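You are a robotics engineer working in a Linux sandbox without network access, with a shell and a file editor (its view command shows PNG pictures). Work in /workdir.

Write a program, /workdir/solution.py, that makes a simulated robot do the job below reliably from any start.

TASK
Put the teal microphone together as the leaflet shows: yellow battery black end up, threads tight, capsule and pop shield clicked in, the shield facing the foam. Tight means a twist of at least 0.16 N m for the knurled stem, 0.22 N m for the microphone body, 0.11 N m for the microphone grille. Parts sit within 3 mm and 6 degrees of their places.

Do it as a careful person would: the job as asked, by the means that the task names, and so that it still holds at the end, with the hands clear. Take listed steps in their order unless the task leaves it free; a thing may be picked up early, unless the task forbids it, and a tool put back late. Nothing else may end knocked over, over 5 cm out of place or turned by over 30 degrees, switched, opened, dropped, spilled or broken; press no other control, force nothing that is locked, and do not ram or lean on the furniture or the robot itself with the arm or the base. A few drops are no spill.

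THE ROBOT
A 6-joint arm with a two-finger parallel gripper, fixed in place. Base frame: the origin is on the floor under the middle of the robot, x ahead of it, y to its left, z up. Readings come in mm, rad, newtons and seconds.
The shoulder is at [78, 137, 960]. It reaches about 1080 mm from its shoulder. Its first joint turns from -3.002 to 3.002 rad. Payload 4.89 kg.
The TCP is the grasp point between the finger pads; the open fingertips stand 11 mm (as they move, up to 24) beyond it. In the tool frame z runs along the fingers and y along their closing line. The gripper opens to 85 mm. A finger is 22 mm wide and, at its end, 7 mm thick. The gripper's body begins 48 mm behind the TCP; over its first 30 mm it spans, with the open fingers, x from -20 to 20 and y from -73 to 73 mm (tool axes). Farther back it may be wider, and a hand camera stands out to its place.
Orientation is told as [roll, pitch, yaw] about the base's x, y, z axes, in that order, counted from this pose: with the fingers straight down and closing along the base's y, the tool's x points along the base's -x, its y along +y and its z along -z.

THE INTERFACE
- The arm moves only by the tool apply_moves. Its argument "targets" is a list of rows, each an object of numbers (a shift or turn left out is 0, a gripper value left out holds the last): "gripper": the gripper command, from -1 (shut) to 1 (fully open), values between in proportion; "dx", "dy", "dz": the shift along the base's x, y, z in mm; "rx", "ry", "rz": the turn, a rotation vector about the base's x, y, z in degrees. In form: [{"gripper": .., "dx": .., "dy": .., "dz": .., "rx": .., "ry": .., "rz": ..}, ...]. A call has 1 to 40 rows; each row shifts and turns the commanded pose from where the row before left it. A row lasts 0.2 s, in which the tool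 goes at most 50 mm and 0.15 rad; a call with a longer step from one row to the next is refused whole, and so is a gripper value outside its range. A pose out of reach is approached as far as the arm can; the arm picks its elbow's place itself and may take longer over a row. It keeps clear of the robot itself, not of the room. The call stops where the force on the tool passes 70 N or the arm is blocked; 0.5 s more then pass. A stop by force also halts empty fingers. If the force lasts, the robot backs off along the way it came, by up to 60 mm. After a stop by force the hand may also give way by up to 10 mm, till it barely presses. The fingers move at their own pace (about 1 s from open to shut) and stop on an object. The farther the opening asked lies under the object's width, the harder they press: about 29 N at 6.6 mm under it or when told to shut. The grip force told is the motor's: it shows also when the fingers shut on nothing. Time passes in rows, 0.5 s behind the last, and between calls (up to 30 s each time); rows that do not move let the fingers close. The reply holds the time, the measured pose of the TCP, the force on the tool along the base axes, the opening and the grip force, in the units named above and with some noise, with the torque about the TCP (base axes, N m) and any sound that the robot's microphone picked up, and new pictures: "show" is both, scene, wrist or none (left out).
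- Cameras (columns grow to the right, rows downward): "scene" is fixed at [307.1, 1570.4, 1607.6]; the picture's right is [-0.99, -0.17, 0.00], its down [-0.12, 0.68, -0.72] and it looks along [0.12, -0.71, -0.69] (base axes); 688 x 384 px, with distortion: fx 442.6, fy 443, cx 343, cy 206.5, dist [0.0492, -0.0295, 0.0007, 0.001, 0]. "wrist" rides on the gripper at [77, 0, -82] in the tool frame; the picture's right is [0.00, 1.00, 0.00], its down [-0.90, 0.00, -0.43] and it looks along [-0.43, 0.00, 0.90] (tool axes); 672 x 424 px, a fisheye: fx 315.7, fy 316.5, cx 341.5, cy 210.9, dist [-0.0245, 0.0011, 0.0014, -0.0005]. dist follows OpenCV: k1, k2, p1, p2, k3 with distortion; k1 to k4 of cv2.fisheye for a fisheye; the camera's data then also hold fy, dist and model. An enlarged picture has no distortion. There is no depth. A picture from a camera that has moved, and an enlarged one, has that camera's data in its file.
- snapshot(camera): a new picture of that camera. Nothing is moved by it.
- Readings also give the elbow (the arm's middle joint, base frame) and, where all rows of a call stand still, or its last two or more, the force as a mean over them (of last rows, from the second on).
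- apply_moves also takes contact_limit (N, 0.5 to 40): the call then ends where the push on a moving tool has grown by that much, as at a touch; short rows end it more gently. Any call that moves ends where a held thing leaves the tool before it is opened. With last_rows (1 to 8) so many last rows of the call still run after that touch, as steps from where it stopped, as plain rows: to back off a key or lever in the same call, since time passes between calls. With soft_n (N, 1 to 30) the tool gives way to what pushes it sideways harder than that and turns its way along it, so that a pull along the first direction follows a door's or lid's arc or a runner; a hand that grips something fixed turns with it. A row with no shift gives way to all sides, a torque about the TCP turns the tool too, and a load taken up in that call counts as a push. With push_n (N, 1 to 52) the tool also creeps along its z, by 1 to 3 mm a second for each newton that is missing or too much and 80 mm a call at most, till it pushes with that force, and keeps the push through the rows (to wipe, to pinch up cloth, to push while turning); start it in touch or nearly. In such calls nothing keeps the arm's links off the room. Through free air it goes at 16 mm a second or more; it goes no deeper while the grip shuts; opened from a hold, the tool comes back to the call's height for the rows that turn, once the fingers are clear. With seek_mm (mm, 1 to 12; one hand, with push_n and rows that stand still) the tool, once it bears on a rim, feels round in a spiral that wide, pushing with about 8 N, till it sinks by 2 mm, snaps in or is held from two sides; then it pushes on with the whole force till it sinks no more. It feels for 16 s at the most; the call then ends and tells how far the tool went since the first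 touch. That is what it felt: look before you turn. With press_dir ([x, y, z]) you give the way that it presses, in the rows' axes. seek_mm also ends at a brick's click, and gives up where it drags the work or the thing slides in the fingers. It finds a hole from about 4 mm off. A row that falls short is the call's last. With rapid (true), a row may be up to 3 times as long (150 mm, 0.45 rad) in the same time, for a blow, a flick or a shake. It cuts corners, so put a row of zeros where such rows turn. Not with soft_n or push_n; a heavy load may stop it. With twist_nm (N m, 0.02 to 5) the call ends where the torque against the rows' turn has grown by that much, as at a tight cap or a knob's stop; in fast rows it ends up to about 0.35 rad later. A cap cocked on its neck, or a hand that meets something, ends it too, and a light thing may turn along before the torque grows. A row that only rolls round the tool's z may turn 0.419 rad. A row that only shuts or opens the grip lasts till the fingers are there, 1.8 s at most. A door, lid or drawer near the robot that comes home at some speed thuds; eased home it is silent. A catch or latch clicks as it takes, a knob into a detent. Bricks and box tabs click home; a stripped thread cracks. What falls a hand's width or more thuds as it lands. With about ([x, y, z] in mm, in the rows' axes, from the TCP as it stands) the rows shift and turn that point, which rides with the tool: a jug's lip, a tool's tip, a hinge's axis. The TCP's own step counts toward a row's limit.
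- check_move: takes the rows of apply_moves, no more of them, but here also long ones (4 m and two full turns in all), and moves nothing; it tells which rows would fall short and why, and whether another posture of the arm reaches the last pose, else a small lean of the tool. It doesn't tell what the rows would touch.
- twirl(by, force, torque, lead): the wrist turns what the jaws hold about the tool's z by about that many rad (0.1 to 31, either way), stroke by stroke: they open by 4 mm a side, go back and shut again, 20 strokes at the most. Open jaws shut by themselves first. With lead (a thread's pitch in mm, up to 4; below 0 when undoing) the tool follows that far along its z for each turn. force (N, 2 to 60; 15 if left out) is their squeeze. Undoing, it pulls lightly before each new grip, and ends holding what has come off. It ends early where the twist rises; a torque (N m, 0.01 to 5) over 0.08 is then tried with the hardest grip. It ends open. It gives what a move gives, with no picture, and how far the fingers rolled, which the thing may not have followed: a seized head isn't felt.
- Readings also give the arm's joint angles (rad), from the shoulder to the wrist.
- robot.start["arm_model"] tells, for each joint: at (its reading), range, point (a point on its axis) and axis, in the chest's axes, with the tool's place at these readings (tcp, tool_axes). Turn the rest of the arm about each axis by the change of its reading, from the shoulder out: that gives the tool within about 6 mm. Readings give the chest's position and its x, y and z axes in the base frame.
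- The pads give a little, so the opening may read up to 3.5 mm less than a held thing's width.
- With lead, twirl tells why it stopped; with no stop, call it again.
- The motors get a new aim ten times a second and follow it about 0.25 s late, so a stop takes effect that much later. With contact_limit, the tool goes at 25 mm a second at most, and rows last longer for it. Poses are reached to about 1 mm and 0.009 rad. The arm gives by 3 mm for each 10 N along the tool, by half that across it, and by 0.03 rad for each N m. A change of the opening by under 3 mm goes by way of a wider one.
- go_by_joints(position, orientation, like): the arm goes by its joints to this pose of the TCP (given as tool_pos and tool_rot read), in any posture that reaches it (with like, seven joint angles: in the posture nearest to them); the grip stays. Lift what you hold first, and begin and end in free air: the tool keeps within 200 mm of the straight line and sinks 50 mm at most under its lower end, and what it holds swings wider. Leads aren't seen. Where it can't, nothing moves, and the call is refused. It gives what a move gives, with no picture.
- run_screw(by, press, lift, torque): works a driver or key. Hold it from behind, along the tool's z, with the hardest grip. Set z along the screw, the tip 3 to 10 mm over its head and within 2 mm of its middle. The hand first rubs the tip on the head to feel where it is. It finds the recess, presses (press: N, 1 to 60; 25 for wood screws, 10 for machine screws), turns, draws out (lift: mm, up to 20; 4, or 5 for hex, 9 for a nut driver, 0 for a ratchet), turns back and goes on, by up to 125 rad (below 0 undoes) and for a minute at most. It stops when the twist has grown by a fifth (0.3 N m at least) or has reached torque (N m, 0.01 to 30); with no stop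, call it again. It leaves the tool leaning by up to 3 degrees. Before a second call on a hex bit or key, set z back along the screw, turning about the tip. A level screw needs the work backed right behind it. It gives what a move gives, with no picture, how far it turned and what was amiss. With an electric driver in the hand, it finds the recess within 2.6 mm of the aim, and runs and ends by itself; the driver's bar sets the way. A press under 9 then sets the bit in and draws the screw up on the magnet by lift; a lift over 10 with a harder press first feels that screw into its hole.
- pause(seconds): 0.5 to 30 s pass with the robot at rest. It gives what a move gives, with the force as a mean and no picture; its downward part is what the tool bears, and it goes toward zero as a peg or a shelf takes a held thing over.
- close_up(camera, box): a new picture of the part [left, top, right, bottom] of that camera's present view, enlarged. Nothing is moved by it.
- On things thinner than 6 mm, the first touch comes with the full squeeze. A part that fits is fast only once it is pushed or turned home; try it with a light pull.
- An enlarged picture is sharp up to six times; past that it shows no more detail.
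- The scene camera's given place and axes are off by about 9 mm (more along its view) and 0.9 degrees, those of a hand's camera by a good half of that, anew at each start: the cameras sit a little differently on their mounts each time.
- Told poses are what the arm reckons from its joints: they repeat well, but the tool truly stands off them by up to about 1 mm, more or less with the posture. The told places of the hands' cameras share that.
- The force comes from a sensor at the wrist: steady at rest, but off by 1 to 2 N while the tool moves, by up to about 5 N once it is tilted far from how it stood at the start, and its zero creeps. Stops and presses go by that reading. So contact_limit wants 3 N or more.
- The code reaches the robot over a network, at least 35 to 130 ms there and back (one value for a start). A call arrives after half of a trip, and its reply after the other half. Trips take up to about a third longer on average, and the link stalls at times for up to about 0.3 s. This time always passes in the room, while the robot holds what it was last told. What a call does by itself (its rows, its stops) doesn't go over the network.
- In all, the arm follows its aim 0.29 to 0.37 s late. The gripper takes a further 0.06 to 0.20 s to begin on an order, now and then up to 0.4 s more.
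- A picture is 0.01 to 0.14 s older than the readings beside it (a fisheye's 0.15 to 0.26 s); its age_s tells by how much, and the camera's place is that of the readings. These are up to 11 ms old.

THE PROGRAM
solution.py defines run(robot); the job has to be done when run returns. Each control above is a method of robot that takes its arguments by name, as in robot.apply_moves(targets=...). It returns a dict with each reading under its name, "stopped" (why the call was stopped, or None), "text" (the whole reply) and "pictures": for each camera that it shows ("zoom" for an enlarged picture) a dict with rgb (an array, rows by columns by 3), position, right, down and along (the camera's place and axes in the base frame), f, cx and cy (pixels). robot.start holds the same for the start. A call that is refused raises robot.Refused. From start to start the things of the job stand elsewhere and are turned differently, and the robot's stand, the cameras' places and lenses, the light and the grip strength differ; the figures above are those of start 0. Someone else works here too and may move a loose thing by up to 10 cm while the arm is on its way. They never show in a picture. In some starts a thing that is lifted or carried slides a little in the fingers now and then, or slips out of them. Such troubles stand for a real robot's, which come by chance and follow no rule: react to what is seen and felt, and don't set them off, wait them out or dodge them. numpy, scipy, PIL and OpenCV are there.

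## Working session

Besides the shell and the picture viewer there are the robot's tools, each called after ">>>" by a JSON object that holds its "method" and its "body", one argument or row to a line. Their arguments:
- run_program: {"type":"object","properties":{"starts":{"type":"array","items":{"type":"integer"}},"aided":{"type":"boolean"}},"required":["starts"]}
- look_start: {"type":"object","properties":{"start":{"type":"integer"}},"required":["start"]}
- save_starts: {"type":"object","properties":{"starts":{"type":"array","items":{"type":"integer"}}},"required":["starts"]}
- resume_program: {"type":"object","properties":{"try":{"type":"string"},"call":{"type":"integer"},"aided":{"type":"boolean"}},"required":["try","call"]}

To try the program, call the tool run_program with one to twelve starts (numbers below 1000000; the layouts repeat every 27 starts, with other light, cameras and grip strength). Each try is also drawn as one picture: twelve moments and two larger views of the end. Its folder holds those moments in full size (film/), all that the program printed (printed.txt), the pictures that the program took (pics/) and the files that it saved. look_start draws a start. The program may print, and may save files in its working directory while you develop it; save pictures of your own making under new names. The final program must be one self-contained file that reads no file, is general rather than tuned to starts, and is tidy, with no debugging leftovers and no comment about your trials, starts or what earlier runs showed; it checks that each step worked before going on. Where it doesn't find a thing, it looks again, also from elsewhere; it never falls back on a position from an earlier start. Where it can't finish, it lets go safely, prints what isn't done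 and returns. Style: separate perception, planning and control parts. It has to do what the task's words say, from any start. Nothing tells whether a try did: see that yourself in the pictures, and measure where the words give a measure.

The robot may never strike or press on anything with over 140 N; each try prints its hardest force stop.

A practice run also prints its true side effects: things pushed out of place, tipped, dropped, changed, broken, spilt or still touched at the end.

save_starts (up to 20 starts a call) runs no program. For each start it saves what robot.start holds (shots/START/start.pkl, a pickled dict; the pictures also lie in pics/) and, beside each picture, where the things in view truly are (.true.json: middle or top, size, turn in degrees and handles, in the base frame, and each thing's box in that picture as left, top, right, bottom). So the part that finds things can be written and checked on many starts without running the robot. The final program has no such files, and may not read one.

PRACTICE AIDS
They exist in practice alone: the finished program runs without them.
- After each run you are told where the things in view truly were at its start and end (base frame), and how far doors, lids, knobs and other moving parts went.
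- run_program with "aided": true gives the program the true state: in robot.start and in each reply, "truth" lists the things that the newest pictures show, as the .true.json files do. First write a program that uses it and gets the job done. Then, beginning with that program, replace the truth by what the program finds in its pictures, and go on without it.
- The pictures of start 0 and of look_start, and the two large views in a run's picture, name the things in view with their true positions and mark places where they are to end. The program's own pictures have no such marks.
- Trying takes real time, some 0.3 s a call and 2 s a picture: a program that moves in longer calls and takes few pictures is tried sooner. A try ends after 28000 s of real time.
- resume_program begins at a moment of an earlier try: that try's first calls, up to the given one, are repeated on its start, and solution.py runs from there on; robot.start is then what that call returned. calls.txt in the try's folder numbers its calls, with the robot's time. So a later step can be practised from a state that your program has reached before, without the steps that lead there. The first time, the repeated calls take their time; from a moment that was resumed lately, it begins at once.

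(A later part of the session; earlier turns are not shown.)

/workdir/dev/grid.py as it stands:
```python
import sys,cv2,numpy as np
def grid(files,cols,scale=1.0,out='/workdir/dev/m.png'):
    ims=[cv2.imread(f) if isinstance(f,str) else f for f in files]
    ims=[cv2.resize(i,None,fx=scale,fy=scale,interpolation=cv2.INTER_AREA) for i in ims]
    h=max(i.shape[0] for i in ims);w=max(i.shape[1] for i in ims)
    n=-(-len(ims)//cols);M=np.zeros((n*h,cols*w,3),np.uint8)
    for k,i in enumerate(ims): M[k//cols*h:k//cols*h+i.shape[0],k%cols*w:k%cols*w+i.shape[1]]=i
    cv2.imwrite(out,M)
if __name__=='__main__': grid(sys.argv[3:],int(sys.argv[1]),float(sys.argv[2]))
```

View /workdir/dev/m.png

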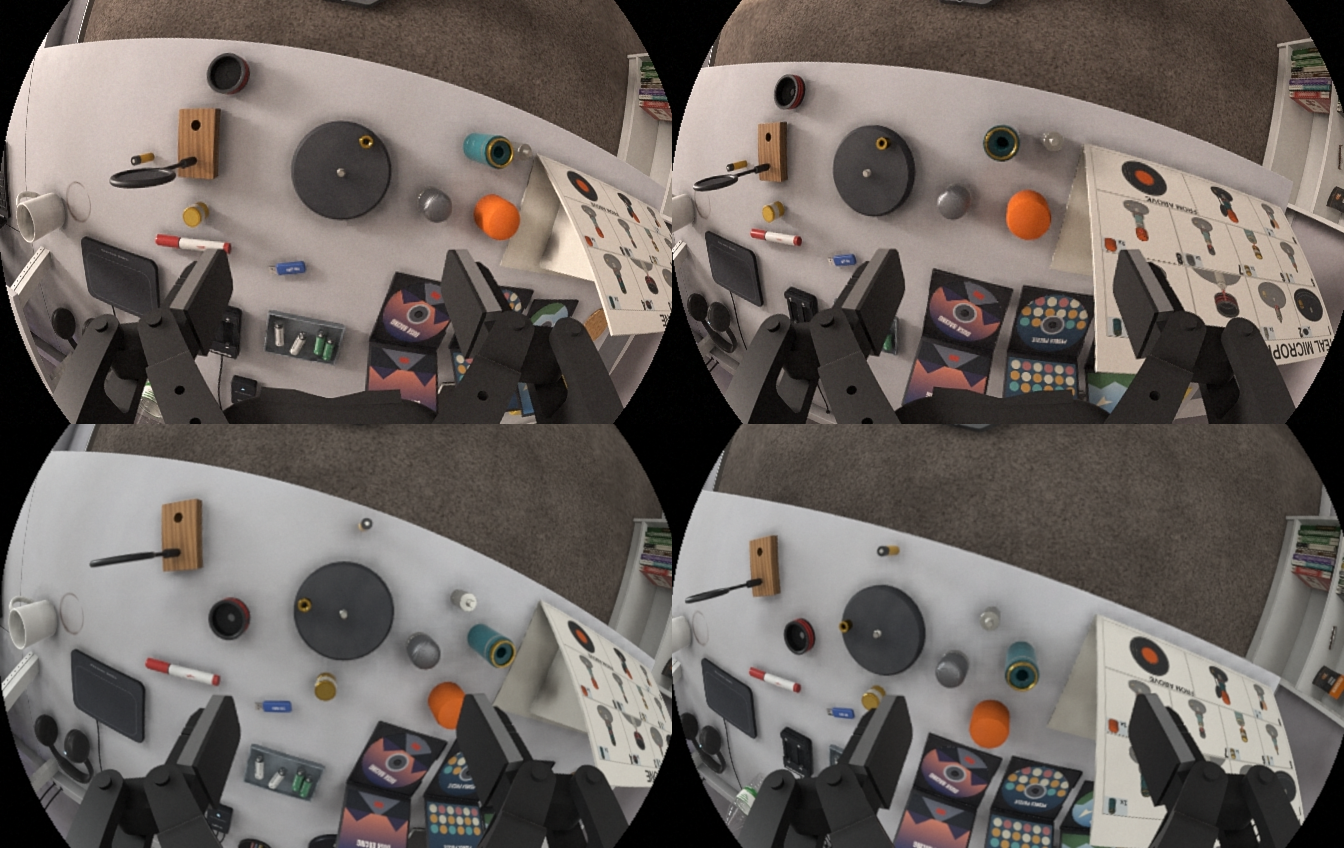

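```bash
cd /workdir; ls; ls src dev runs; wc -l src/*.py; cat src/10_base.py src/20_shapes.py
```

```text
dev
pics
runs
shots
solution.py
src
start0
dev:
cal0.pkl
cal1.pkl
cal11.pkl
cal13.pkl
cal2.pkl
cal4.pkl
cal6.pkl
cal9.pkl
collect.py
common.py
grid.py
hand.py
kin.py
lib0.py
m.png
m2.png
meas.py
mont.py
pos.pkl
t_cal.py
t_col.py
t_ov.py
t_prof.py
t_sh.py

runs:
002_start1
003_start7
004_start7
005_start7
006_start7
007_start7
008_start1
008_start11
009_start0
009_start13
009_start2
009_start4
009_start6
009_start9

src:
10_base.py
20_shapes.py
30_see.py
40_plan.py
50_ctrl.py
   86 src/10_base.py
  166 src/20_shapes.py
  191 src/30_see.py
  124 src/40_plan.py
   54 src/50_ctrl.py
  621 total
"""Assembles the teal microphone: stem, shock mount, body, battery, capsule, grille, foam, pop shield.

The file has five parts: shapes, perception, planning, control, and the job that ties them together.
Lengths are in mm, angles in radians, forces in N, and places in the robot's base frame.
"""
from dataclasses import dataclass, field, replace

import cv2
import numpy as np
from scipy.optimize import least_squares
from scipy.spatial.transform import Rotation

UP = np.array([0.0, 0.0, 1.0])
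DEG = np.pi / 180


class Trouble(Exception):
    """A step did not work out."""


def unit(v):
    v = np.asarray(v, float)
    return v / (np.linalg.norm(v, axis=-1, keepdims=True) + 1e-12)


def turn(vector):
    return Rotation.from_rotvec(vector).as_matrix()


def heading(angle):
    return np.array([np.cos(angle), np.sin(angle), 0.0])


def headings(angles):
    return np.stack([np.cos(angles), np.sin(angles), np.zeros_like(angles)], axis=-1)


def bearing(v):
    return float(np.arctan2(v[1], v[0]))


def wrap(angle):
    return (angle + np.pi) % (2 * np.pi) - np.pi


def apart(a, b):
    """The distance between two places, seen from above."""
    return float(np.hypot(a[0] - b[0], a[1] - b[1]))


@dataclass(frozen=True)
class Pose:
    """A place p and axes R (as columns)."""
    p: np.ndarray
    R: np.ndarray = field(default_factory=lambda: np.eye(3))

    def __matmul__(self, other):
        return Pose(self.p + self.R @ other.p, self.R @ other.R)

    def inverse(self):
        return Pose(-self.R.T @ self.p, self.R.T)

    def out(self, points):
        """From this pose's own axes to the base frame."""
        return np.asarray(points) @ self.R.T + self.p

    def into(self, points):
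        return (np.asarray(points) - self.p) @ self.R

    def shifted(self, by):
        return Pose(self.p + by, self.R)

    def turned(self, vector, about):
        spin = turn(vector)
        return Pose(about + spin @ (self.p - about), spin @ self.R)

    @property
    def axis(self):
        return self.R[:, 2]

    @property
    def lean(self):
        """The angle between the z axis and the vertical."""
        return float(np.arccos(np.clip(self.R[2, 2], -1, 1)))


# ======================================================================== shapes

class Lathe:
    """A solid of revolution, set in its part at `frame`.

    Its outline runs from the middle of the underside outward and up, in rows of radius, height and the
    colour of the stretch that begins there.
    """
    CELL = 0.25

    def __init__(self, outline, frame=Pose(np.zeros(3))):
        self.frame = frame
        self.corners = np.array([row[:2] for row in outline], float)
        self.colours = np.array([row[2] for row in outline[:-1]])
        self.runs = np.diff(self.corners, axis=0)
        self.normals = unit(self.runs)[:, ::-1] * [1, -1]
        self.radius = self.corners[:, 0].max()
        self.low, self.high = self.corners[:, 1].min(), self.corners[:, 1].max()
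        half = (self.corners - [0, self.low]) / self.CELL + 2
        section = np.zeros((int(half[:, 1].max()) + 4, int(half[:, 0].max()) + 4), np.uint8)
        cv2.fillPoly(section, [np.int32(np.round(np.where(self.corners * [1, 0] + [0, 1] == 0, 0, half)))], 1)
        self.section = cv2.erode(section, np.ones((3, 3), np.uint8)) > 0

    def holds(self, points):
        rows = (points[..., 2] - self.low) / self.CELL + 2.5
        cols = np.hypot(points[..., 0], points[..., 1]) / self.CELL + 2.5
        height, width = self.section.shape
        return self.section[np.clip(rows, 0, height - 1).astype(int), np.minimum(cols, width - 1).astype(int)]

    def skin(self, gap):
        """Points about `gap` apart all over the surface, with their normals and colours."""
        points, normals, colours = [], [], []
        for corner, run, normal, colour in zip(self.corners, self.runs, self.normals, self.colours):
            count = max(1, round(np.linalg.norm(run) / gap))
            for r, z in corner + np.outer((np.arange(count) + 0.5) / count, run):
                area = 2 * np.pi * r * np.linalg.norm(run) / count
                ring = headings(np.linspace(0, 2 * np.pi, max(3, round(area / gap ** 2)), endpoint=False) + z)
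                points.append(ring * r + UP * z)
                normals.append(ring * normal[0] + UP * normal[1])
                colours += [colour] * len(ring)
        return self.frame.out(np.vstack(points)), np.vstack(normals) @ self.frame.R.T, np.array(colours)

    def edges(self, eye, gap):
        """Points and tangents of the contours, creases and colour borders that face the eye."""
        eye = self.frame.into(eye)
        points, tangents = [], []
        for i in range(1, len(self.runs)):
            r, z = self.corners[i]
            ring = headings(np.linspace(0, 2 * np.pi, max(12, round(2 * np.pi * r / gap)), endpoint=False))
            before, after = (n[0] * (ring @ eye - r) + n[1] * (eye[2] - z) > 0 for n in self.normals[i - 1:i + 1])
            marked = self.colours[i - 1] != self.colours[i] or self.normals[i - 1] @ self.normals[i] < 0.8
            ring = ring[before | after if marked else before ^ after]
            points.append(ring * r + UP * z)
            tangents.append(np.cross(UP, ring))
        for corner, run, normal in zip(self.corners, self.runs, self.normals):
            cosine = (normal @ corner - normal[1] * eye[2]) / (normal[0] * np.hypot(eye[0], eye[1]) + 1e-9)
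            count = round(np.linalg.norm(run) / gap)
            if abs(cosine) < 1 and count:
                line = corner + np.outer((np.arange(count) + 0.5) / count, run)
                for side in headings(bearing(eye) + np.arccos(cosine) * np.array([-1, 1])):
                    points.append(np.outer(line[:, 0], side) + np.outer(line[:, 1], UP))
                    tangents.append(np.tile(unit(side * run[0] + UP * run[1]), (count, 1)))
        return self.frame.out(np.vstack(points)), np.vstack(tangents) @ self.frame.R.T


@dataclass(eq=False)
class Part:
    """A part of the microphone. Its own origin is the middle of its underside and z points up."""
    name: str
    solids: tuple
    width: float = 0.0      # where the fingers take it
    tips: float = 0.0       # how far above its underside the fingertips end
    seat: float = 0.0       # height of its underside over the desk once it is mounted
    thread: float = 0.0     # how far it screws down
    twist: float = 0.0      # N m that count as tight

    def __post_init__(self):
        self.cloud = self.skin(5.0)[0]
        outer = self.skin(1.0)[0]
        self.height = round(outer[:, 2].max(), 1)
        self.radius = np.hypot(outer[:, 0], outer[:, 1]).max()

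    def skin(self, gap):
        return [np.concatenate(group) for group in zip(*(solid.skin(gap) for solid in self.solids))]

    def hides(self, points, eye):
        """Which of the points this part hides from the eye; all in the part's own axes."""
        reach = np.hypot(self.height, 2 * self.radius)
        rays = unit(eye - points)
        middle = np.maximum(np.einsum("ij,ij->i", UP * self.height / 2 - points, rays), 0)
        steps = np.maximum(middle - reach / 2, 0.6)[:, None] + reach * np.linspace(0, 1, 60) ** 1.5
        samples = points[:, None] + rays[:, None] * steps[..., None]
        return np.any([solid.holds(solid.frame.into(samples)).any(axis=1) for solid in self.solids], axis=0)


SOCKET_RADIUS, SOCKET_TOP = 52.0, 36.0
DISC_RADIUS, DISC_HEIGHT = 40.0, 141.0

FOOT = Part("foot", (Lathe([(0, 0, "black"), (66, 0, "black"), (67.9, 2, "black"), (67.9, 13.8, "black"),
                            (62.9, 20, "black"), (4.6, 20, "steel"), (4.6, 29, "steel"), (4, 30, "steel"),
                            (0, 30, "")]),))
SOCKET = Part("socket", (Lathe([(0, 0, "gold"), (8.3, 0, "gold"), (8.3, 16, "gold"), (5, 16, "gold"), (3.8, 14.8, "black"),
                                (3.8, 2, "black"), (0, 2, "")]),), seat=20)
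STEM = Part("knurled stem", (Lathe([(0, 0, "steel"), (12.4, 0, "steel"), (12.4, 40, "steel"), (4.7, 40, "steel"),
                                    (4.7, 53.1, "steel"), (4.1, 53.8, "steel"), (0, 53.8, "")]),),
            width=25, tips=14, seat=20, thread=4.5, twist=0.16)
MOUNT = Part("shock mount", (Lathe([(5.5, 0, "black"), (28.9, 0, "black"), (28.9, 7.6, "red"), (28.9, 11.9, "black"),
                                    (28.9, 14.7, "red"), (28.9, 19, "black"), (28.9, 22, "black"), (24.9, 22, "black"),
                                    (23.3, 20.5, "black"), (23.3, 4, "black"), (5.5, 4, "black"), (5.5, 0, "")]),),
             width=58, tips=4, seat=60)
BODY = Part("body", (Lathe([(0, 0, "teal"), (20.9, 0, "teal"), (20.9, 63.7, "steel"), (20.9, 67.8, "teal"),
                            (20.9, 75.4, "teal"), (18, 75.4, "gold"), (18, 81.6, "gold"), (15.3, 81.6, "gold"),
                            (15.3, 75.4, "teal"), (8.5, 75.4, "teal"), (7.6, 74.1, "black"), (7.6, 30, "black"),
                            (0, 30, "")]),),
            width=42, tips=38, seat=64, thread=4.5, twist=0.22)
BATTERY = Part("battery", (Lathe([(0, 0, "gold"), (7, 0, "gold"), (7, 37.8, "black"), (7, 48.5, "black"),
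                                  (2.7, 48.5, "steel"), (2.7, 49.6, "steel"), (0, 49.6, "")]),),
               width=14, tips=30, seat=94)
CAPSULE = Part("capsule", (Lathe([(0, 0, "gold"), (14.9, 0, "gold"), (15, 15.7, "white"), (15, 27.9, "gold"),
                                  (14.8, 34.4, "gold"), (12, 34.4, "gold"), (12, 34, "gold"), (0, 34, "")]),),
               width=30, tips=12, seat=139)
GRILLE = Part("grille", (Lathe([(0, 0, "steel"), (21, 0, "steel"), (21, 11.9, "grey"), (21, 38, "grey"),
                                (19.9, 43, "grey"), (17.2, 47, "grey"), (12, 49, "grey"), (0, 50, "")]),),
              width=42, tips=14, seat=139, thread=3.0, twist=0.11)
FOAM = Part("foam cover", (Lathe([(0, 0, "orange"), (28.3, 0, "orange"), (29, 8, "orange"), (28.8, 45, "orange"),
                                  (25.8, 53.5, "orange"), (0, 58, "")]),),
            width=58, tips=22, seat=141)
SHIELD = Part("pop shield", (Lathe([(0, 0, "black"), (3.5, 0, "black"), (3.5, 14, "black"), (6.5, 14, "black"),
                                    (6.5, 50, "black"), (3, 50, "black"), (3, 102, "black"), (0, 102, "")]),
                             Lathe([(0, -1.5, "black"), (32, -1.5, "black"), (33, -3.8, "black"), (35.5, -5, "black"),
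                                    (38.5, -3.8, "black"), (40, -1.5, "black"), (40, 1.5, "black"), (38.5, 3.8, "black"),
                                    (35.5, 5, "black"), (33, 3.8, "black"), (32, 1.5, "black"), (0, 1.5, "")],
                                   Pose(UP * DISC_HEIGHT, turn([0, np.pi / 2, 0])))),
              width=10, tips=160, seat=22)
ORDER = (STEM, MOUNT, BODY, BATTERY, CAPSULE, GRILLE, FOAM, SHIELD)

FINGERS_DOWN = np.diag([-1.0, 1.0, -1.0])
MAX_OPENING = 85.0


def tool_axes(yaw, tilt=0.0):
    """Fingers down, then tilted about their closing line away from the camera's side, then turned by yaw."""
    return turn(UP * yaw) @ turn([0, -tilt, 0]) @ FINGERS_DOWN


def fingertip(opening):
    """How far the fingertips stand beyond the TCP."""
    return min(24.0, np.sqrt(57.1 ** 2 - (opening / 2 - 4.9) ** 2) - 32)


def hand_boxes(opening):
    """Boxes (low corner, high corner) in tool axes that cover the hand; the first two are the fingers."""
    tip, half = fingertip(opening), opening / 2
    sided = [((-11, half, tip - 38), (11, half + 14, tip)),
             ((-20, half, -50), (20, half + 20, tip - 33)),
             ((-16, half, -60), (16, half + 31, tip - 40))]
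    boxes = [box for low, high in sided
             for box in ((low, high), ((low[0], -high[1], low[2]), (high[0], -low[1], high[2])))]
    knuckle = 66 + 7 * opening / MAX_OPENING
    boxes += [((-20, -knuckle, -100), (20, knuckle, -48)),
              ((-40, -42, -300), (40, 42, -80)),
              ((-57, -20, -118), (-35, 20, -72)),
              ((35, -15, -120), (102, 15, -68))]
    return np.array(boxes, float)
```

```bash
cd /workdir; cat src/30_see.py src/40_plan.py src/50_ctrl.py
```

```text
# ======================================================================== perception

def told_camera(picture):
    axes = np.array([picture["right"], picture["down"], picture["along"]]).T
    return Pose(np.array(picture["position"], float), Rotation.from_matrix(axes).as_matrix())


def to_pixels(lens, points):
    """Where points, given in a camera's own axes, show in its picture."""
    x, y, z = np.moveaxis(points, -1, 0)
    radius = np.hypot(x, y) + 1e-9
    if lens.get("model") == "fisheye":
        angle = np.arctan2(radius, z)
        scale = angle * np.polyval([*lens["dist"][3::-1], 1], angle ** 2) / radius
    else:
        scale = 1 / np.maximum(z, 1.0)
        if lens.get("model") == "radial":
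            scale = scale * np.polyval([*lens["dist"][1::-1], 1], np.minimum(radius * scale, 1.5) ** 2)
    return np.stack([lens["f"] * x * scale + lens["cx"], lens.get("fy", lens["f"]) * y * scale + lens["cy"]], axis=-1)


def sample(image, pixels):
    """The image's values at these pixels, 0 outside it."""
    flat = np.float32(np.clip(pixels, -9, 9999)).reshape(-1, 2)
    padded = np.resize(flat, (len(flat) // 1024 + 1, 1024, 2))
    values = cv2.remap(image, padded, None, cv2.INTER_LINEAR).reshape(-1, *image.shape[2:])[:len(flat)]
    return values.reshape(*pixels.shape[:-1], *image.shape[2:])


class View:
    """One picture, with the camera's pose, and the hand (its pose and opening) if that may be in the way."""

    def __init__(self, picture, camera, hand=None, white=None):
        self.lens = {key: picture[key] for key in ("f", "fy", "cx", "cy", "dist", "model") if key in picture}
        self.camera, self.hand = camera, hand
        self.rgb = picture["rgb"].astype(np.float32)
        self.size = np.array(self.rgb.shape[1::-1])
        self.white = self.desk_colour() if white is None else white
        blur = 0.7 if "model" in picture else 1.4
        self.tone = cv2.GaussianBlur(np.sqrt((self.rgb + 6) / self.white), (0, 0), blur)
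        gx, gy = (cv2.Scharr(self.tone, -1, dx, 1 - dx) * (blur / 32) for dx in (1, 0))
        self.slopes = np.dstack([gx, gy])
        power = (gx ** 2 + gy ** 2).sum(axis=2)
        self.floor = max(0.008, 3 * float(np.sqrt(np.percentile(power[::3, ::3], 35))))
        self.grain = np.dstack([(gx ** 2 - gy ** 2).sum(axis=2), 2 * (gx * gy).sum(axis=2)]) / (
            power + self.floor ** 2)[..., None]

    def desk_colour(self):
        """The desk is the large bright surface without colour; it sets white balance and exposure."""
        pixels = self.rgb[::4, ::4].reshape(-1, 3)
        level = pixels.mean(axis=1)
        plain = (np.ptp(pixels, axis=1) < 0.3 * level) & (level > 0.6 * np.percentile(level, 90))
        return np.median(pixels[plain] if plain.any() else pixels, axis=0) + 1

    def pixels(self, points, camera=None):
        return to_pixels(self.lens, (camera or self.camera).into(points))

    def scale(self, point):
        """Pixels per mm near a point."""
        return self.lens["f"] / np.linalg.norm(point - self.camera.p)

    def shows(self, points):
        """Which points are in the frame and not behind the hand."""
        pixels = self.pixels(points)
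        shown = ((pixels > 2) & (pixels < self.size - 3)).all(axis=-1) & (self.camera.into(points)[..., 2] > 20)
        if "model" in self.lens:
            shown &= np.abs(pixels - self.size / 2) ** 2 @ [1, 1] < (0.5 * self.size[0] - 6) ** 2
        if self.hand:
            tool, opening = self.hand
            eye = tool.into(self.camera.p)
            rays = tool.into(points) - eye + 1e-9
            for box in hand_boxes(opening)[:7]:
                a, b = (box[0] - eye) / rays, (box[1] - eye) / rays
                shown &= np.minimum(a, b).max(axis=-1) > np.minimum(np.maximum(a, b).min(axis=-1), 1.0)
        return shown

    def outline(self, part, place, gap=None):
        """Points (in the part's axes) on the part's edges as seen from here, and their normals in the picture."""
        eye = place.into(self.camera.p)
        gap = gap or max(1.0, np.sqrt(part.radius * max(part.radius, part.height)) / 14)
        points, tangents = (np.vstack(group) for group in zip(*(solid.edges(eye, gap) for solid in part.solids)))
        free = ~part.hides(points, eye)
        points, tangents = points[free], tangents[free]
        along = unit(self.pixels(place.out(points + 0.1 * tangents)) - self.pixels(place.out(points)))
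        return points, along[:, ::-1] * [1, -1]

    def edge_support(self, points, normals):
        """For each point, from -1 to 1, how well an edge in the picture runs across its normal."""
        doubled = np.stack([normals[:, 0] ** 2 - normals[:, 1] ** 2, 2 * normals[:, 0] * normals[:, 1]], axis=-1)
        return (sample(self.grain, self.pixels(points)) * doubled).sum(axis=-1)

    def nearest_edges(self, pixels, normals, reach):
        """For each pixel, the place of the best edge within `reach` pixels along its normal, and a weight."""
        steps = np.linspace(-reach, reach, 2 * int(reach) + 7)
        slopes = sample(self.slopes, pixels[:, None] + steps[:, None] * normals[:, None])
        strength = np.linalg.norm(slopes[..., :3] * normals[:, None, :1] + slopes[..., 3:] * normals[:, None, 1:], axis=2)
        left, middle, right = strength[:, :-2], strength[:, 1:-1], strength[:, 2:]
        merit = middle / (middle + 2 * self.floor) * ((middle >= left) & (middle > right))
        best = np.argmax(merit * (1 - 0.6 * (steps[1:-1] / reach) ** 2), axis=1)
        left, middle, right, merit = (v[np.arange(len(best)), best] for v in (left, middle, right, merit))
        between = np.clip(0.5 * (left - right) / (left - 2 * middle + right - 1e-9), -0.5, 0.5)
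        return pixels + (steps[best + 1] + between * (steps[1] - steps[0]))[:, None] * normals, merit


def fit_edges(sights, spread, reaches=(2.0, 1.0, 0.7)):
    """Finds the parameters that lay model edges on picture edges.

    sights(parameters) lists (view, camera pose, part, part's place); `spread` is how far each parameter is
    expected to stand from 0. Gives the parameters and the share of the edges that were then found in place.
    """
    spread = np.array(spread, float)
    x = np.zeros(len(spread))
    for reach in reaches:
        matches = []
        for view, camera, part, place in sights(x * spread):
            view.camera = camera
            points, normals = view.outline(part, place)
            shown = view.shows(place.out(points))
            points, normals, scale = points[shown], normals[shown], view.scale(place.out(UP * part.height / 2))
            found, merit = view.nearest_edges(view.pixels(place.out(points)), normals, max(1.5, reach * scale))
            matches.append((points, normals, found, merit, max(0.25 * scale, 0.4)))

        def misses(x):
            return np.concatenate([((view.pixels(place.out(points), camera) - found) * normals).sum(axis=1) / tolerance
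                                   for (view, camera, _, place), (points, normals, found, _, tolerance)
                                   in zip(sights(x * spread), matches)])

        merits = np.concatenate([match[3] for match in matches])
        if len(merits) < 12:
            return x * spread, 0.0
        for _ in range(5):
            miss = misses(x)
            weights = merits / (1 + (miss / reach) ** 2)
            slope = np.array([misses(x + step) - miss for step in 1e-3 * np.eye(len(x))]).T / 1e-3
            x = x - np.linalg.solve(slope.T @ (slope * weights[:, None]) + np.eye(len(x)), slope.T @ (weights * miss) + x)
    return x * spread, float(np.mean((np.abs(misses(x)) < 2) & (merits > 0.25)))


def best_shift(views, part, place, shifts):
    """Of these shifts of a part, the one with the most edge support, and that support."""
    total, count = 0.0, 0
    for view in views:
        points, normals = view.outline(part, place)
        points = place.out(points)
        shown = view.shows(points)
        total = total + view.edge_support(points[shown] + shifts[:, None], normals[shown]).sum(axis=1)
        count += shown.sum()
    best = np.argmax(total)
    return shifts[best], total[best] / max(count, 20)


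def grid(first, second, span, step):
    """Shifts within `span` along two directions."""
    a, b = np.meshgrid(*[np.arange(-span, span + step / 2, step)] * 2)
    return np.outer(a, first) + np.outer(b, second)


EAST, NORTH = np.eye(3)[:2]


def fit_level(views, part, place, span):
    """Fits a part's place at a known height. Gives the place and the share of its edges that were found."""
    place = place.shifted(best_shift(views, part, place, grid(EAST, NORTH, span, max(0.5, span / 24)))[0])
    x, share = fit_edges(lambda x: [(v, v.camera, part, place.shifted([*x, 0])) for v in views], [3, 3])
    return place.shifted([*x, 0]), share


def calibrate(views, foot):
    """Finds the wrist camera's mounting error (in its own axes) and the foot's place from views all round it."""
    told = [view.camera for view in views]
    seen = [fit_level([view], FOOT, foot, 16)[0] for view in views]

    def unpack(x):
        return Pose(x[:3], turn(x[3:6])), foot.shifted(x[6:])

    def gaps(x):
        error, place = unpack(x * spread)
        rays = [unit((camera @ error).into(place.p + UP * 20)) - unit(camera.into(sighted.p + UP * 20))
                for camera, sighted in zip(told, seen)]
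        return np.r_[np.concatenate(rays) / 0.002, x]

    def sights(x):
        error, place = unpack(rough + x)
        return [(view, camera @ error, FOOT, place) for view, camera in zip(views, told)]

    spread = np.array([4, 4, 4, 0.008, 0.008, 0.008, 15, 15, 10])
    rough = least_squares(gaps, np.zeros(9), loss="soft_l1").x * spread
    x, share = fit_edges(sights, spread, (2.5, 1.5, 1.0, 0.7))
    return *unpack(rough + x), share


# ======================================================================== planning

class Reach:
    """Where the arm can go, worked out from the model that the robot gives of itself."""
    SPARE, ROLL = 10.0, 2.9

    def __init__(self, start):
        model = start["arm_model"]
        chest = Pose(np.array(start["chest position"]), np.array(start["chest axes"]).T)
        point, across = chest.out(model["point"]), chest.R @ model["axis"][1]
        tcp, tool_z = chest.out(model["tcp"]), chest.R @ model["tool_axes"][2]
        self.base = point[0]
        self.length = sum(np.linalg.norm(np.cross(point[b] - point[a], across)) for a, b in ((1, 3), (3, 4)))
        self.offset = (point[5] - point[0]) @ across
        self.hand = (tcp - point[5]) @ tool_z
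        self.wrist = np.linalg.norm(tcp - self.hand * tool_z - point[5])

    def solve(self, pose):
        """The length that the arm has to spare, the first and last joints' angles, and the wrist's joints."""
        centre = pose.p - self.hand * pose.axis
        swing = bearing(centre - self.base) - np.arcsin(min(1.0, self.offset / apart(centre, self.base)))
        across = heading(swing + np.pi / 2)
        ahead = unit(np.cross(pose.axis, across))
        bend = centre - self.wrist * ahead
        forearm_end = bend - self.offset * across
        spare = self.length - np.linalg.norm(forearm_end - self.base)
        roll = np.arctan2(pose.R[:, 1] @ ahead, -pose.R[:, 0] @ ahead)
        return spare, swing, roll, np.array([centre, bend, forearm_end])

    def reaches(self, pose):
        spare, _, roll, _ = self.solve(pose)
        return spare > self.SPARE and abs(roll) < self.ROLL

    def yaw(self, pose):
        """The tool's yaw, counted on as the last joint winds."""
        _, swing, roll, _ = self.solve(pose)
        return swing - roll + wrap(bearing(pose.R[:, 1]) - np.pi / 2 - swing + roll)

    def outward(self, point):
        return bearing(point - self.base)

    def between(self, a, b):
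        """Poses along the straight way from a to b that never wind the last joint past its end."""
        yaws = self.yaw(a), self.yaw(b)
        first, last = (turn(-UP * yaw) @ pose.R for yaw, pose in zip(yaws, (a, b)))
        tip = Rotation.from_matrix(last @ first.T).as_rotvec()
        angle = abs(yaws[1] - yaws[0]) + np.linalg.norm(tip)
        count = int(max(np.linalg.norm(b.p - a.p) / 35, angle / 0.14)) + 1
        return [Pose(a.p + t * (b.p - a.p), turn(UP * (yaws[0] + t * (yaws[1] - yaws[0]))) @ turn(t * tip) @ first)
                for t in np.arange(1, count + 1) / count]


def box_distance(boxes, points):
    """The least distance between any of the boxes and any of the points."""
    outside = np.maximum(np.maximum(boxes[:, None, 0] - points, points - boxes[:, None, 1]), 0)
    return float(np.sqrt((outside ** 2).sum(axis=2).min())) if len(points) else np.inf


class Space:
    """The free space over the desk, given points on everything that stands there."""
    AMPLE, WRIST_RADIUS = 40.0, 65.0

    def __init__(self, reach, desk, points):
        self.reach, self.desk, self.points = reach, desk, points

    def clearance(self, pose, opening, load=None):
        """The room around the hand and its load (a part and its pose in tool axes); below 0 if out of reach."""
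        if not self.reach.reaches(pose):
            return -1.0
        boxes = hand_boxes(opening)
        rise = pose.p[2] + np.minimum(boxes[2:, 0] * pose.R[2], boxes[2:, 1] * pose.R[2]).sum(axis=1) - self.desk
        local = pose.into(self.points)
        local = local[(np.abs(local[:, :2]) < 150).all(axis=1) & (local[:, 2] < 70)]
        room = [self.AMPLE, rise.min(), box_distance(boxes, local)]
        high = self.points[self.points[:, 2] > self.desk + 100]
        if len(high):
            joints = self.reach.solve(pose)[3]
            room.append(np.linalg.norm(high[:, None] - joints, axis=2).min() - self.WRIST_RADIUS)
        if load:
            part, held = load
            local = (pose @ held).into(self.points)
            aside = np.hypot(local[:, 0], local[:, 1]) - part.radius
            beyond = np.abs(local[:, 2] - part.height / 2) - part.height / 2
            room.append(np.hypot(np.maximum(aside, 0), np.maximum(beyond, 0)).min(initial=np.inf))
        return max(0.0, min(room))

    def shaft(self, pose, opening, rise):
        """The least room on the way straight up from a pose."""
        return min(self.clearance(pose.shifted(UP * z), opening) for z in np.linspace(0, rise, int(rise / 30) + 2))

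    def route(self, start, goal, opening, load=None):
        """A way up, across and down with room all along: the lowest one, drawn in toward the arm if need be."""
        ends = [self.clearance(pose, opening, load) for pose in (start, goal)]
        wanted = min(25.0, 0.8 * min(ends))
        best, most = None, -1.0
        for inward in (0, 60, 130, 220):
            for z in max(start.p[2], goal.p[2]) + np.array([0, 30, 60, 100, 150, 200, 270]):
                corners = [Pose(np.r_[end.p[:2], z] - inward * heading(self.reach.outward(end.p)), end.R)
                           for end in (start, goal)]
                stops = [start, *corners, goal]
                way = [pose for a, b in zip(stops, stops[1:]) if np.abs(a.p - b.p).max() + np.abs(a.R - b.R).max() > 1e-4
                       for pose in self.reach.between(a, b)]
                room = self.AMPLE
                for pose in way[:-1]:
                    room = min(room, self.clearance(pose, opening, load))
                    if room <= most:
                        break
                if room >= max(wanted, 3.0):
                    return way
                if room > most:
                    best, most = way, room
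        if most < 3.0:
            raise Trouble("there is no free way for the hand")
        return best


def grip_pose(part, place, yaw, tilt):
    """The tool's pose that takes an upright part at this place."""
    axes = tool_axes(yaw, tilt)
    lowest = 11 * abs(np.sin(tilt)) + 12 * np.cos(tilt)
    pad = place.out(UP * (part.tips + lowest))
    return Pose(pad - axes[:, 2] * (fingertip(part.width) - 12), axes)


# ======================================================================== control

class Arm:
    """Moves the robot and keeps its latest readings."""

    def __init__(self, robot):
        self.robot = robot
        self.read(robot.start)
        self.aim = self.pose
        self.mount = self.pose.inverse() @ told_camera(robot.start["pictures"]["wrist"])

    def read(self, reply):
        self.pose = Pose(np.array(reply["tool_pos"]),
                         Rotation.from_euler("xyz", reply["tool_rot"]).as_matrix() @ FINGERS_DOWN)
        self.force, self.torque = np.array(reply["contact_force"]), np.array(reply["torque"])
        self.opening, self.squeeze = reply["grip_width"], reply["finger_force"]
        self.stopped, self.text = reply["stopped"], reply["text"]
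        self.heard = " ".join(line for line in self.text.splitlines() if line.startswith("heard"))

    def follow(self, way, opening=None, rest=0, **limits):
        """Runs through the poses, one row each. Tells whether it got to the end."""
        rows = []
        for before, after in zip([self.aim, *way], way):
            step = np.r_[after.p - before.p, Rotation.from_matrix(after.R @ before.R.T).as_rotvec(degrees=True)]
            rows.append(dict(zip(("dx", "dy", "dz", "rx", "ry", "rz"), step.tolist())))
        rows += [{"dx": 0.0} for _ in range(max(rest, not rows))]
        if opening is not None:
            rows[0]["gripper"] = float(np.clip(2 * opening / MAX_OPENING - 1, -1, 1))
        for first in range(0, len(rows), 40):
            self.read(self.robot.apply_moves(targets=rows[first:first + 40], **limits))
            if self.stopped or "push_n" in limits:
                self.aim = self.pose
                return False
        self.aim = way[-1] if way else self.aim
        return True

    def go(self, goal, pace=35.0, **options):
        """A short straight move of `pace` mm a row."""
        start = self.aim
        spin = Rotation.from_matrix(goal.R @ start.R.T).as_rotvec()
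        count = int(max(np.linalg.norm(goal.p - start.p) / pace, np.linalg.norm(spin) / 0.12)) + 1
        return self.follow([Pose(start.p + t * (goal.p - start.p), turn(t * spin) @ start.R)
                            for t in np.arange(1, count + 1) / count], **options)

    def set_opening(self, opening):
        self.follow([], opening=opening)

    def snapshot(self, camera="wrist"):
        return self.robot.snapshot(camera=camera)["pictures"][camera]

    def close_up(self, box, camera="wrist"):
        return self.robot.close_up(camera=camera, box=[int(round(v)) for v in box])["pictures"]["zoom"]
```

```bash
cd /workdir; cat dev/collect.py dev/common.py
```

```text
import pickle
def told_camera(pic): return Pose(np.array(pic['position']),np.array([pic['right'],pic['down'],pic['along']]).T)
NAMES={'round microphone foot':FOOT,'knurled stem':STEM,'shock mount':MOUNT,'microphone body':BODY,'yellow battery':BATTERY,'microphone capsule':CAPSULE,'microphone grille':GRILLE,'foam cover':FOAM,'pop shield':SHIELD}
class Spy:
    def __init__(s,robot): s.r=robot; s.start=robot.start; s.T={}; s.note(robot.start); s.Refused=robot.Refused
    def note(s,r):
        s.last=r
        for t in r.get('truth') or []: s.T[t['name']]=t
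        return r
    def __getattr__(s,k): return lambda **kw: s.note(getattr(s.r,k)(**kw))
def run(robot):
    robot=Spy(robot); arm=Arm(robot); reach=Reach(robot.start); D=[]
    inv={v:k for k,v in NAMES.items()}
    def place(part):
        t=robot.T[inv[part]]; return Pose(np.array(t['centre'])-UP*t['size'][2]/2,turn(UP*t['yaw']*DEG))
    def space(skip=None):
        pts=[place(p).out(p.cloud) for p in inv if p is not skip and inv[p] in robot.T]
        for n,t in robot.T.items():
            if n in('microphone leaflet','wooden parts holder'):
                g=np.stack(np.meshgrid(*[np.linspace(-v/2,v/2,int(v/15)+2) for v in t['size']]),-1).reshape(-1,3)
                if 'leaf' in n: g=g[np.abs(g[:,0])>t['size'][0]/2-30] if t['size'][0]>t['size'][1] else g[np.abs(g[:,1])>t['size'][1]/2-30]
                pts.append(Pose(np.array(t['centre']),turn(UP*t['yaw']*DEG)).out(g))
        return Space(reach,760,np.vstack(pts))
    def keep(tag,pic): D.append(dict(tag=tag,pic=pic,tool=(arm.pose.p,arm.pose.R),w=arm.opening,truth=dict(robot.T))); return pic
    w0=robot.start['pictures']['wrist']
    def zoom(tag,X,half):
        d=(arm.pose@arm.mount).into(X); r=np.hypot(*d[:2]); th=np.arctan2(r,d[2]); u=np.array([w0['cx'],w0['cy']])+w0['f']*th*d[:2]/r
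        h=min(200,half*w0['f']/np.linalg.norm(d)); u=np.clip(u,h,[672-h,424-h])
        keep(tag,arm.close_up([u[0]-h,u[1]-h,u[0]+h,u[1]+h]))
    def travel(goal,w,load=None,skip=None):
        if not arm.follow(space(skip).route(arm.aim,goal,w,load),opening=None if load else w,rest=1): print('STOP',arm.stopped,arm.heard,arm.pose.p,arm.opening)
    def view(X,dist,yaw,tilt,off=0):
        R=tool_axes(yaw,tilt)
        for back in range(0,300,15):
            P=Pose(X+UP*dist-(back+off)*heading(reach.outward(X))-R@arm.mount.p,R)
            if reach.reaches(P): return P
    keep('scene',robot.start['pictures']['scene'])
    f=place(FOOT).p; az=reach.outward(f)
    arm.go(Pose(np.r_[arm.aim.p[:2],1130],arm.aim.R))
    for s in(-230,0,230):
        X=reach.base*[1,1,0]+760*UP+heading(az)*min(apart(f,reach.base),800)+heading(az+np.pi/2)*s
        for k,(off,side) in enumerate(((70,0),(30,40))):
            travel(view(X+side*heading(az+np.pi/2),430,az,-10*DEG,off),85); keep('survey',arm.snapshot())
    for dist,yaw,tilt,off in((330,0,0,0),(260,-90,0,0),(330,-160,0,0),(260,0,25,170),(240,90,0,0),(240,0,-15,0)):
        f=place(FOOT).p
        P=view(f,dist,az+yaw*DEG,tilt*DEG,off)
        if space().clearance(P,85)<15: print('skip view',yaw); continue
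        travel(P,85); zoom('calib',f+UP*20,85)
    def tr(part,tag):
        t=robot.T[inv[part]]; seen=any(x['name']==inv[part] for x in robot.last.get('truth') or [])
        v=arm.pose.into(t['centre'])
        if tag=='grip': robot.v0=v; robot.t0=t['tilt']
        elif np.linalg.norm(v-robot.v0)>2 or abs(t['tilt']-robot.t0)>1 or arm.heard or arm.stopped: print('  ',tag,'slid',(v-robot.v0).round(1),'tilt',t['tilt'],'w',arm.opening,arm.squeeze,'' if seen else 'UNSEEN',arm.heard,arm.stopped or '',t['centre'])
    for part in ORDER:
        w=min(85,part.width+18)
        for attempt in range(3):
            P0=place(part); sp=space(part); rise=part.height+25-part.tips; c=[]
            for tilt in((20,30) if part is SHIELD else(0,15,30)):
                for yaw in(bearing(P0.R[:,0])+np.array([.5,-.5])*np.pi if part is SHIELD else az+np.arange(-160,161,10)*DEG):
                    G=grip_pose(part,P0,yaw,tilt*DEG); room=sp.shaft(G,w,rise+60)
                    c.append((min(room,20)-abs(wrap(yaw-az))-tilt/10,room,tilt,round(wrap(yaw-az)/DEG),G))
            _,room,tilt,yaw,G=max(c,key=lambda x:x[0]); print(part.name,'%.0f'%room,tilt,yaw,end='; ')
            if room<3: break
            travel(G.shifted(UP*(rise+60)),w); zoom('hover '+part.name,P0.out(UP*part.height/2),max(part.radius,part.height/2)+22); keep('wide',arm.snapshot())
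            if apart(place(part).p,P0.p)>2: print('  MOVED far',P0.p,place(part).p); continue
            arm.go(G.shifted(UP*rise),rest=1); zoom('near '+part.name,P0.out(UP*part.height/2),max(part.radius,part.height/2)+15)
            if apart(place(part).p,P0.p)>2: print('  MOVED near',P0.p,place(part).p); continue
            break
        if room<3: continue
        arm.go(G,contact_limit=6); arm.set_opening(0); zoom('grip '+part.name,P0.out(UP*part.height/2),max(part.radius,part.height/2)+12); tr(part,'grip')
        if arm.opening<5: arm.set_opening(w); arm.go(G.shifted(UP*(rise+60))); continue
        held=G.inverse()@P0
        arm.go(G.shifted(UP*50)); arm.snapshot(); tr(part,'lift')
        F=place(FOOT).p+UP*(part.seat+40)+(heading(az)*-52 if part is SHIELD else 0)
        over=Pose(F+G.p-P0.p,G.R)
        while not reach.reaches(over): over=over.shifted(-20*heading(az))
        try:
            travel(over,part.width,(part,held),part); zoom('held '+part.name,(arm.pose@held).out(UP*part.height/2),max(part.radius,part.height/2)+12); tr(part,'over'); keep('wide',arm.snapshot())
            if arm.opening>5:
                travel(G.shifted(UP*50),part.width,(part,held),part); arm.snapshot(); tr(part,'back')
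                arm.go(G.shifted(UP*12)); arm.go(G.shifted(-UP*2),contact_limit=4); arm.set_opening(w); arm.go(G.shifted(UP*rise)); 
            keep('after',arm.snapshot()); t=robot.T[inv[part]]; (t['tilt']>4 or apart(t['centre'],P0.p)>6) and print('   end',t['centre'],t['tilt'])
        except Trouble as e: print(e); arm.go(G.shifted(-UP*2),contact_limit=4); arm.set_opening(w); arm.go(G.shifted(UP*rise))
    pickle.dump((D,robot.start),open('data.pkl','wb'))
import sys,pickle,glob,os,time
sys.path.insert(0,'/workdir/dev')
from grid import grid as montage
exec(''.join(open(f).read() for f in sorted(glob.glob('/workdir/src/[1-5]*.py'))))
NAMES={'round microphone foot':FOOT,'knurled stem':STEM,'shock mount':MOUNT,'microphone body':BODY,'yellow battery':BATTERY,'microphone capsule':CAPSULE,'microphone grille':GRILLE,'foam cover':FOAM,'pop shield':SHIELD}
INV={v:k for k,v in NAMES.items()}; BYN={p.name:p for p in INV}
SETS=sorted(glob.glob('/workdir/runs/00[89]_*/data.pkl'))
def load(f): return pickle.load(open(f,'rb'))
def sid(f): return f.split('start')[-1].split('/')[0]
def tplace(d,part):
    t=d['truth'][INV[part]]; return Pose(np.array(t['centre'])-UP*t['size'][2]/2,turn(UP*t['yaw']*DEG))
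def mkview(d,err=None,white=None):
    c=told_camera(d['pic']); return View(d['pic'],c@err if err else c,(Pose(*d['tool']),d['w']),white)
def draw(v,part,place,im=None,col=(0,255,0)):
    im=np.ascontiguousarray(np.uint8(255*(v.rgb/255)**.7)[:,:,::-1]) if im is None else im
    pts,n=v.outline(part,place); P=place.out(pts); s=v.shows(P)
    for u,ok in zip(v.pixels(P),s): cv2.circle(im,tuple(np.int32(u*16)),20,col if ok else (0,0,255),-1,cv2.LINE_AA,4)
    return im
def cal(f):
    e=pickle.load(open(f'/workdir/dev/cal{sid(f)}.pkl','rb')); return Pose(*e[:2]),e[2]
np.set_printoptions(suppress=True,linewidth=200)
```

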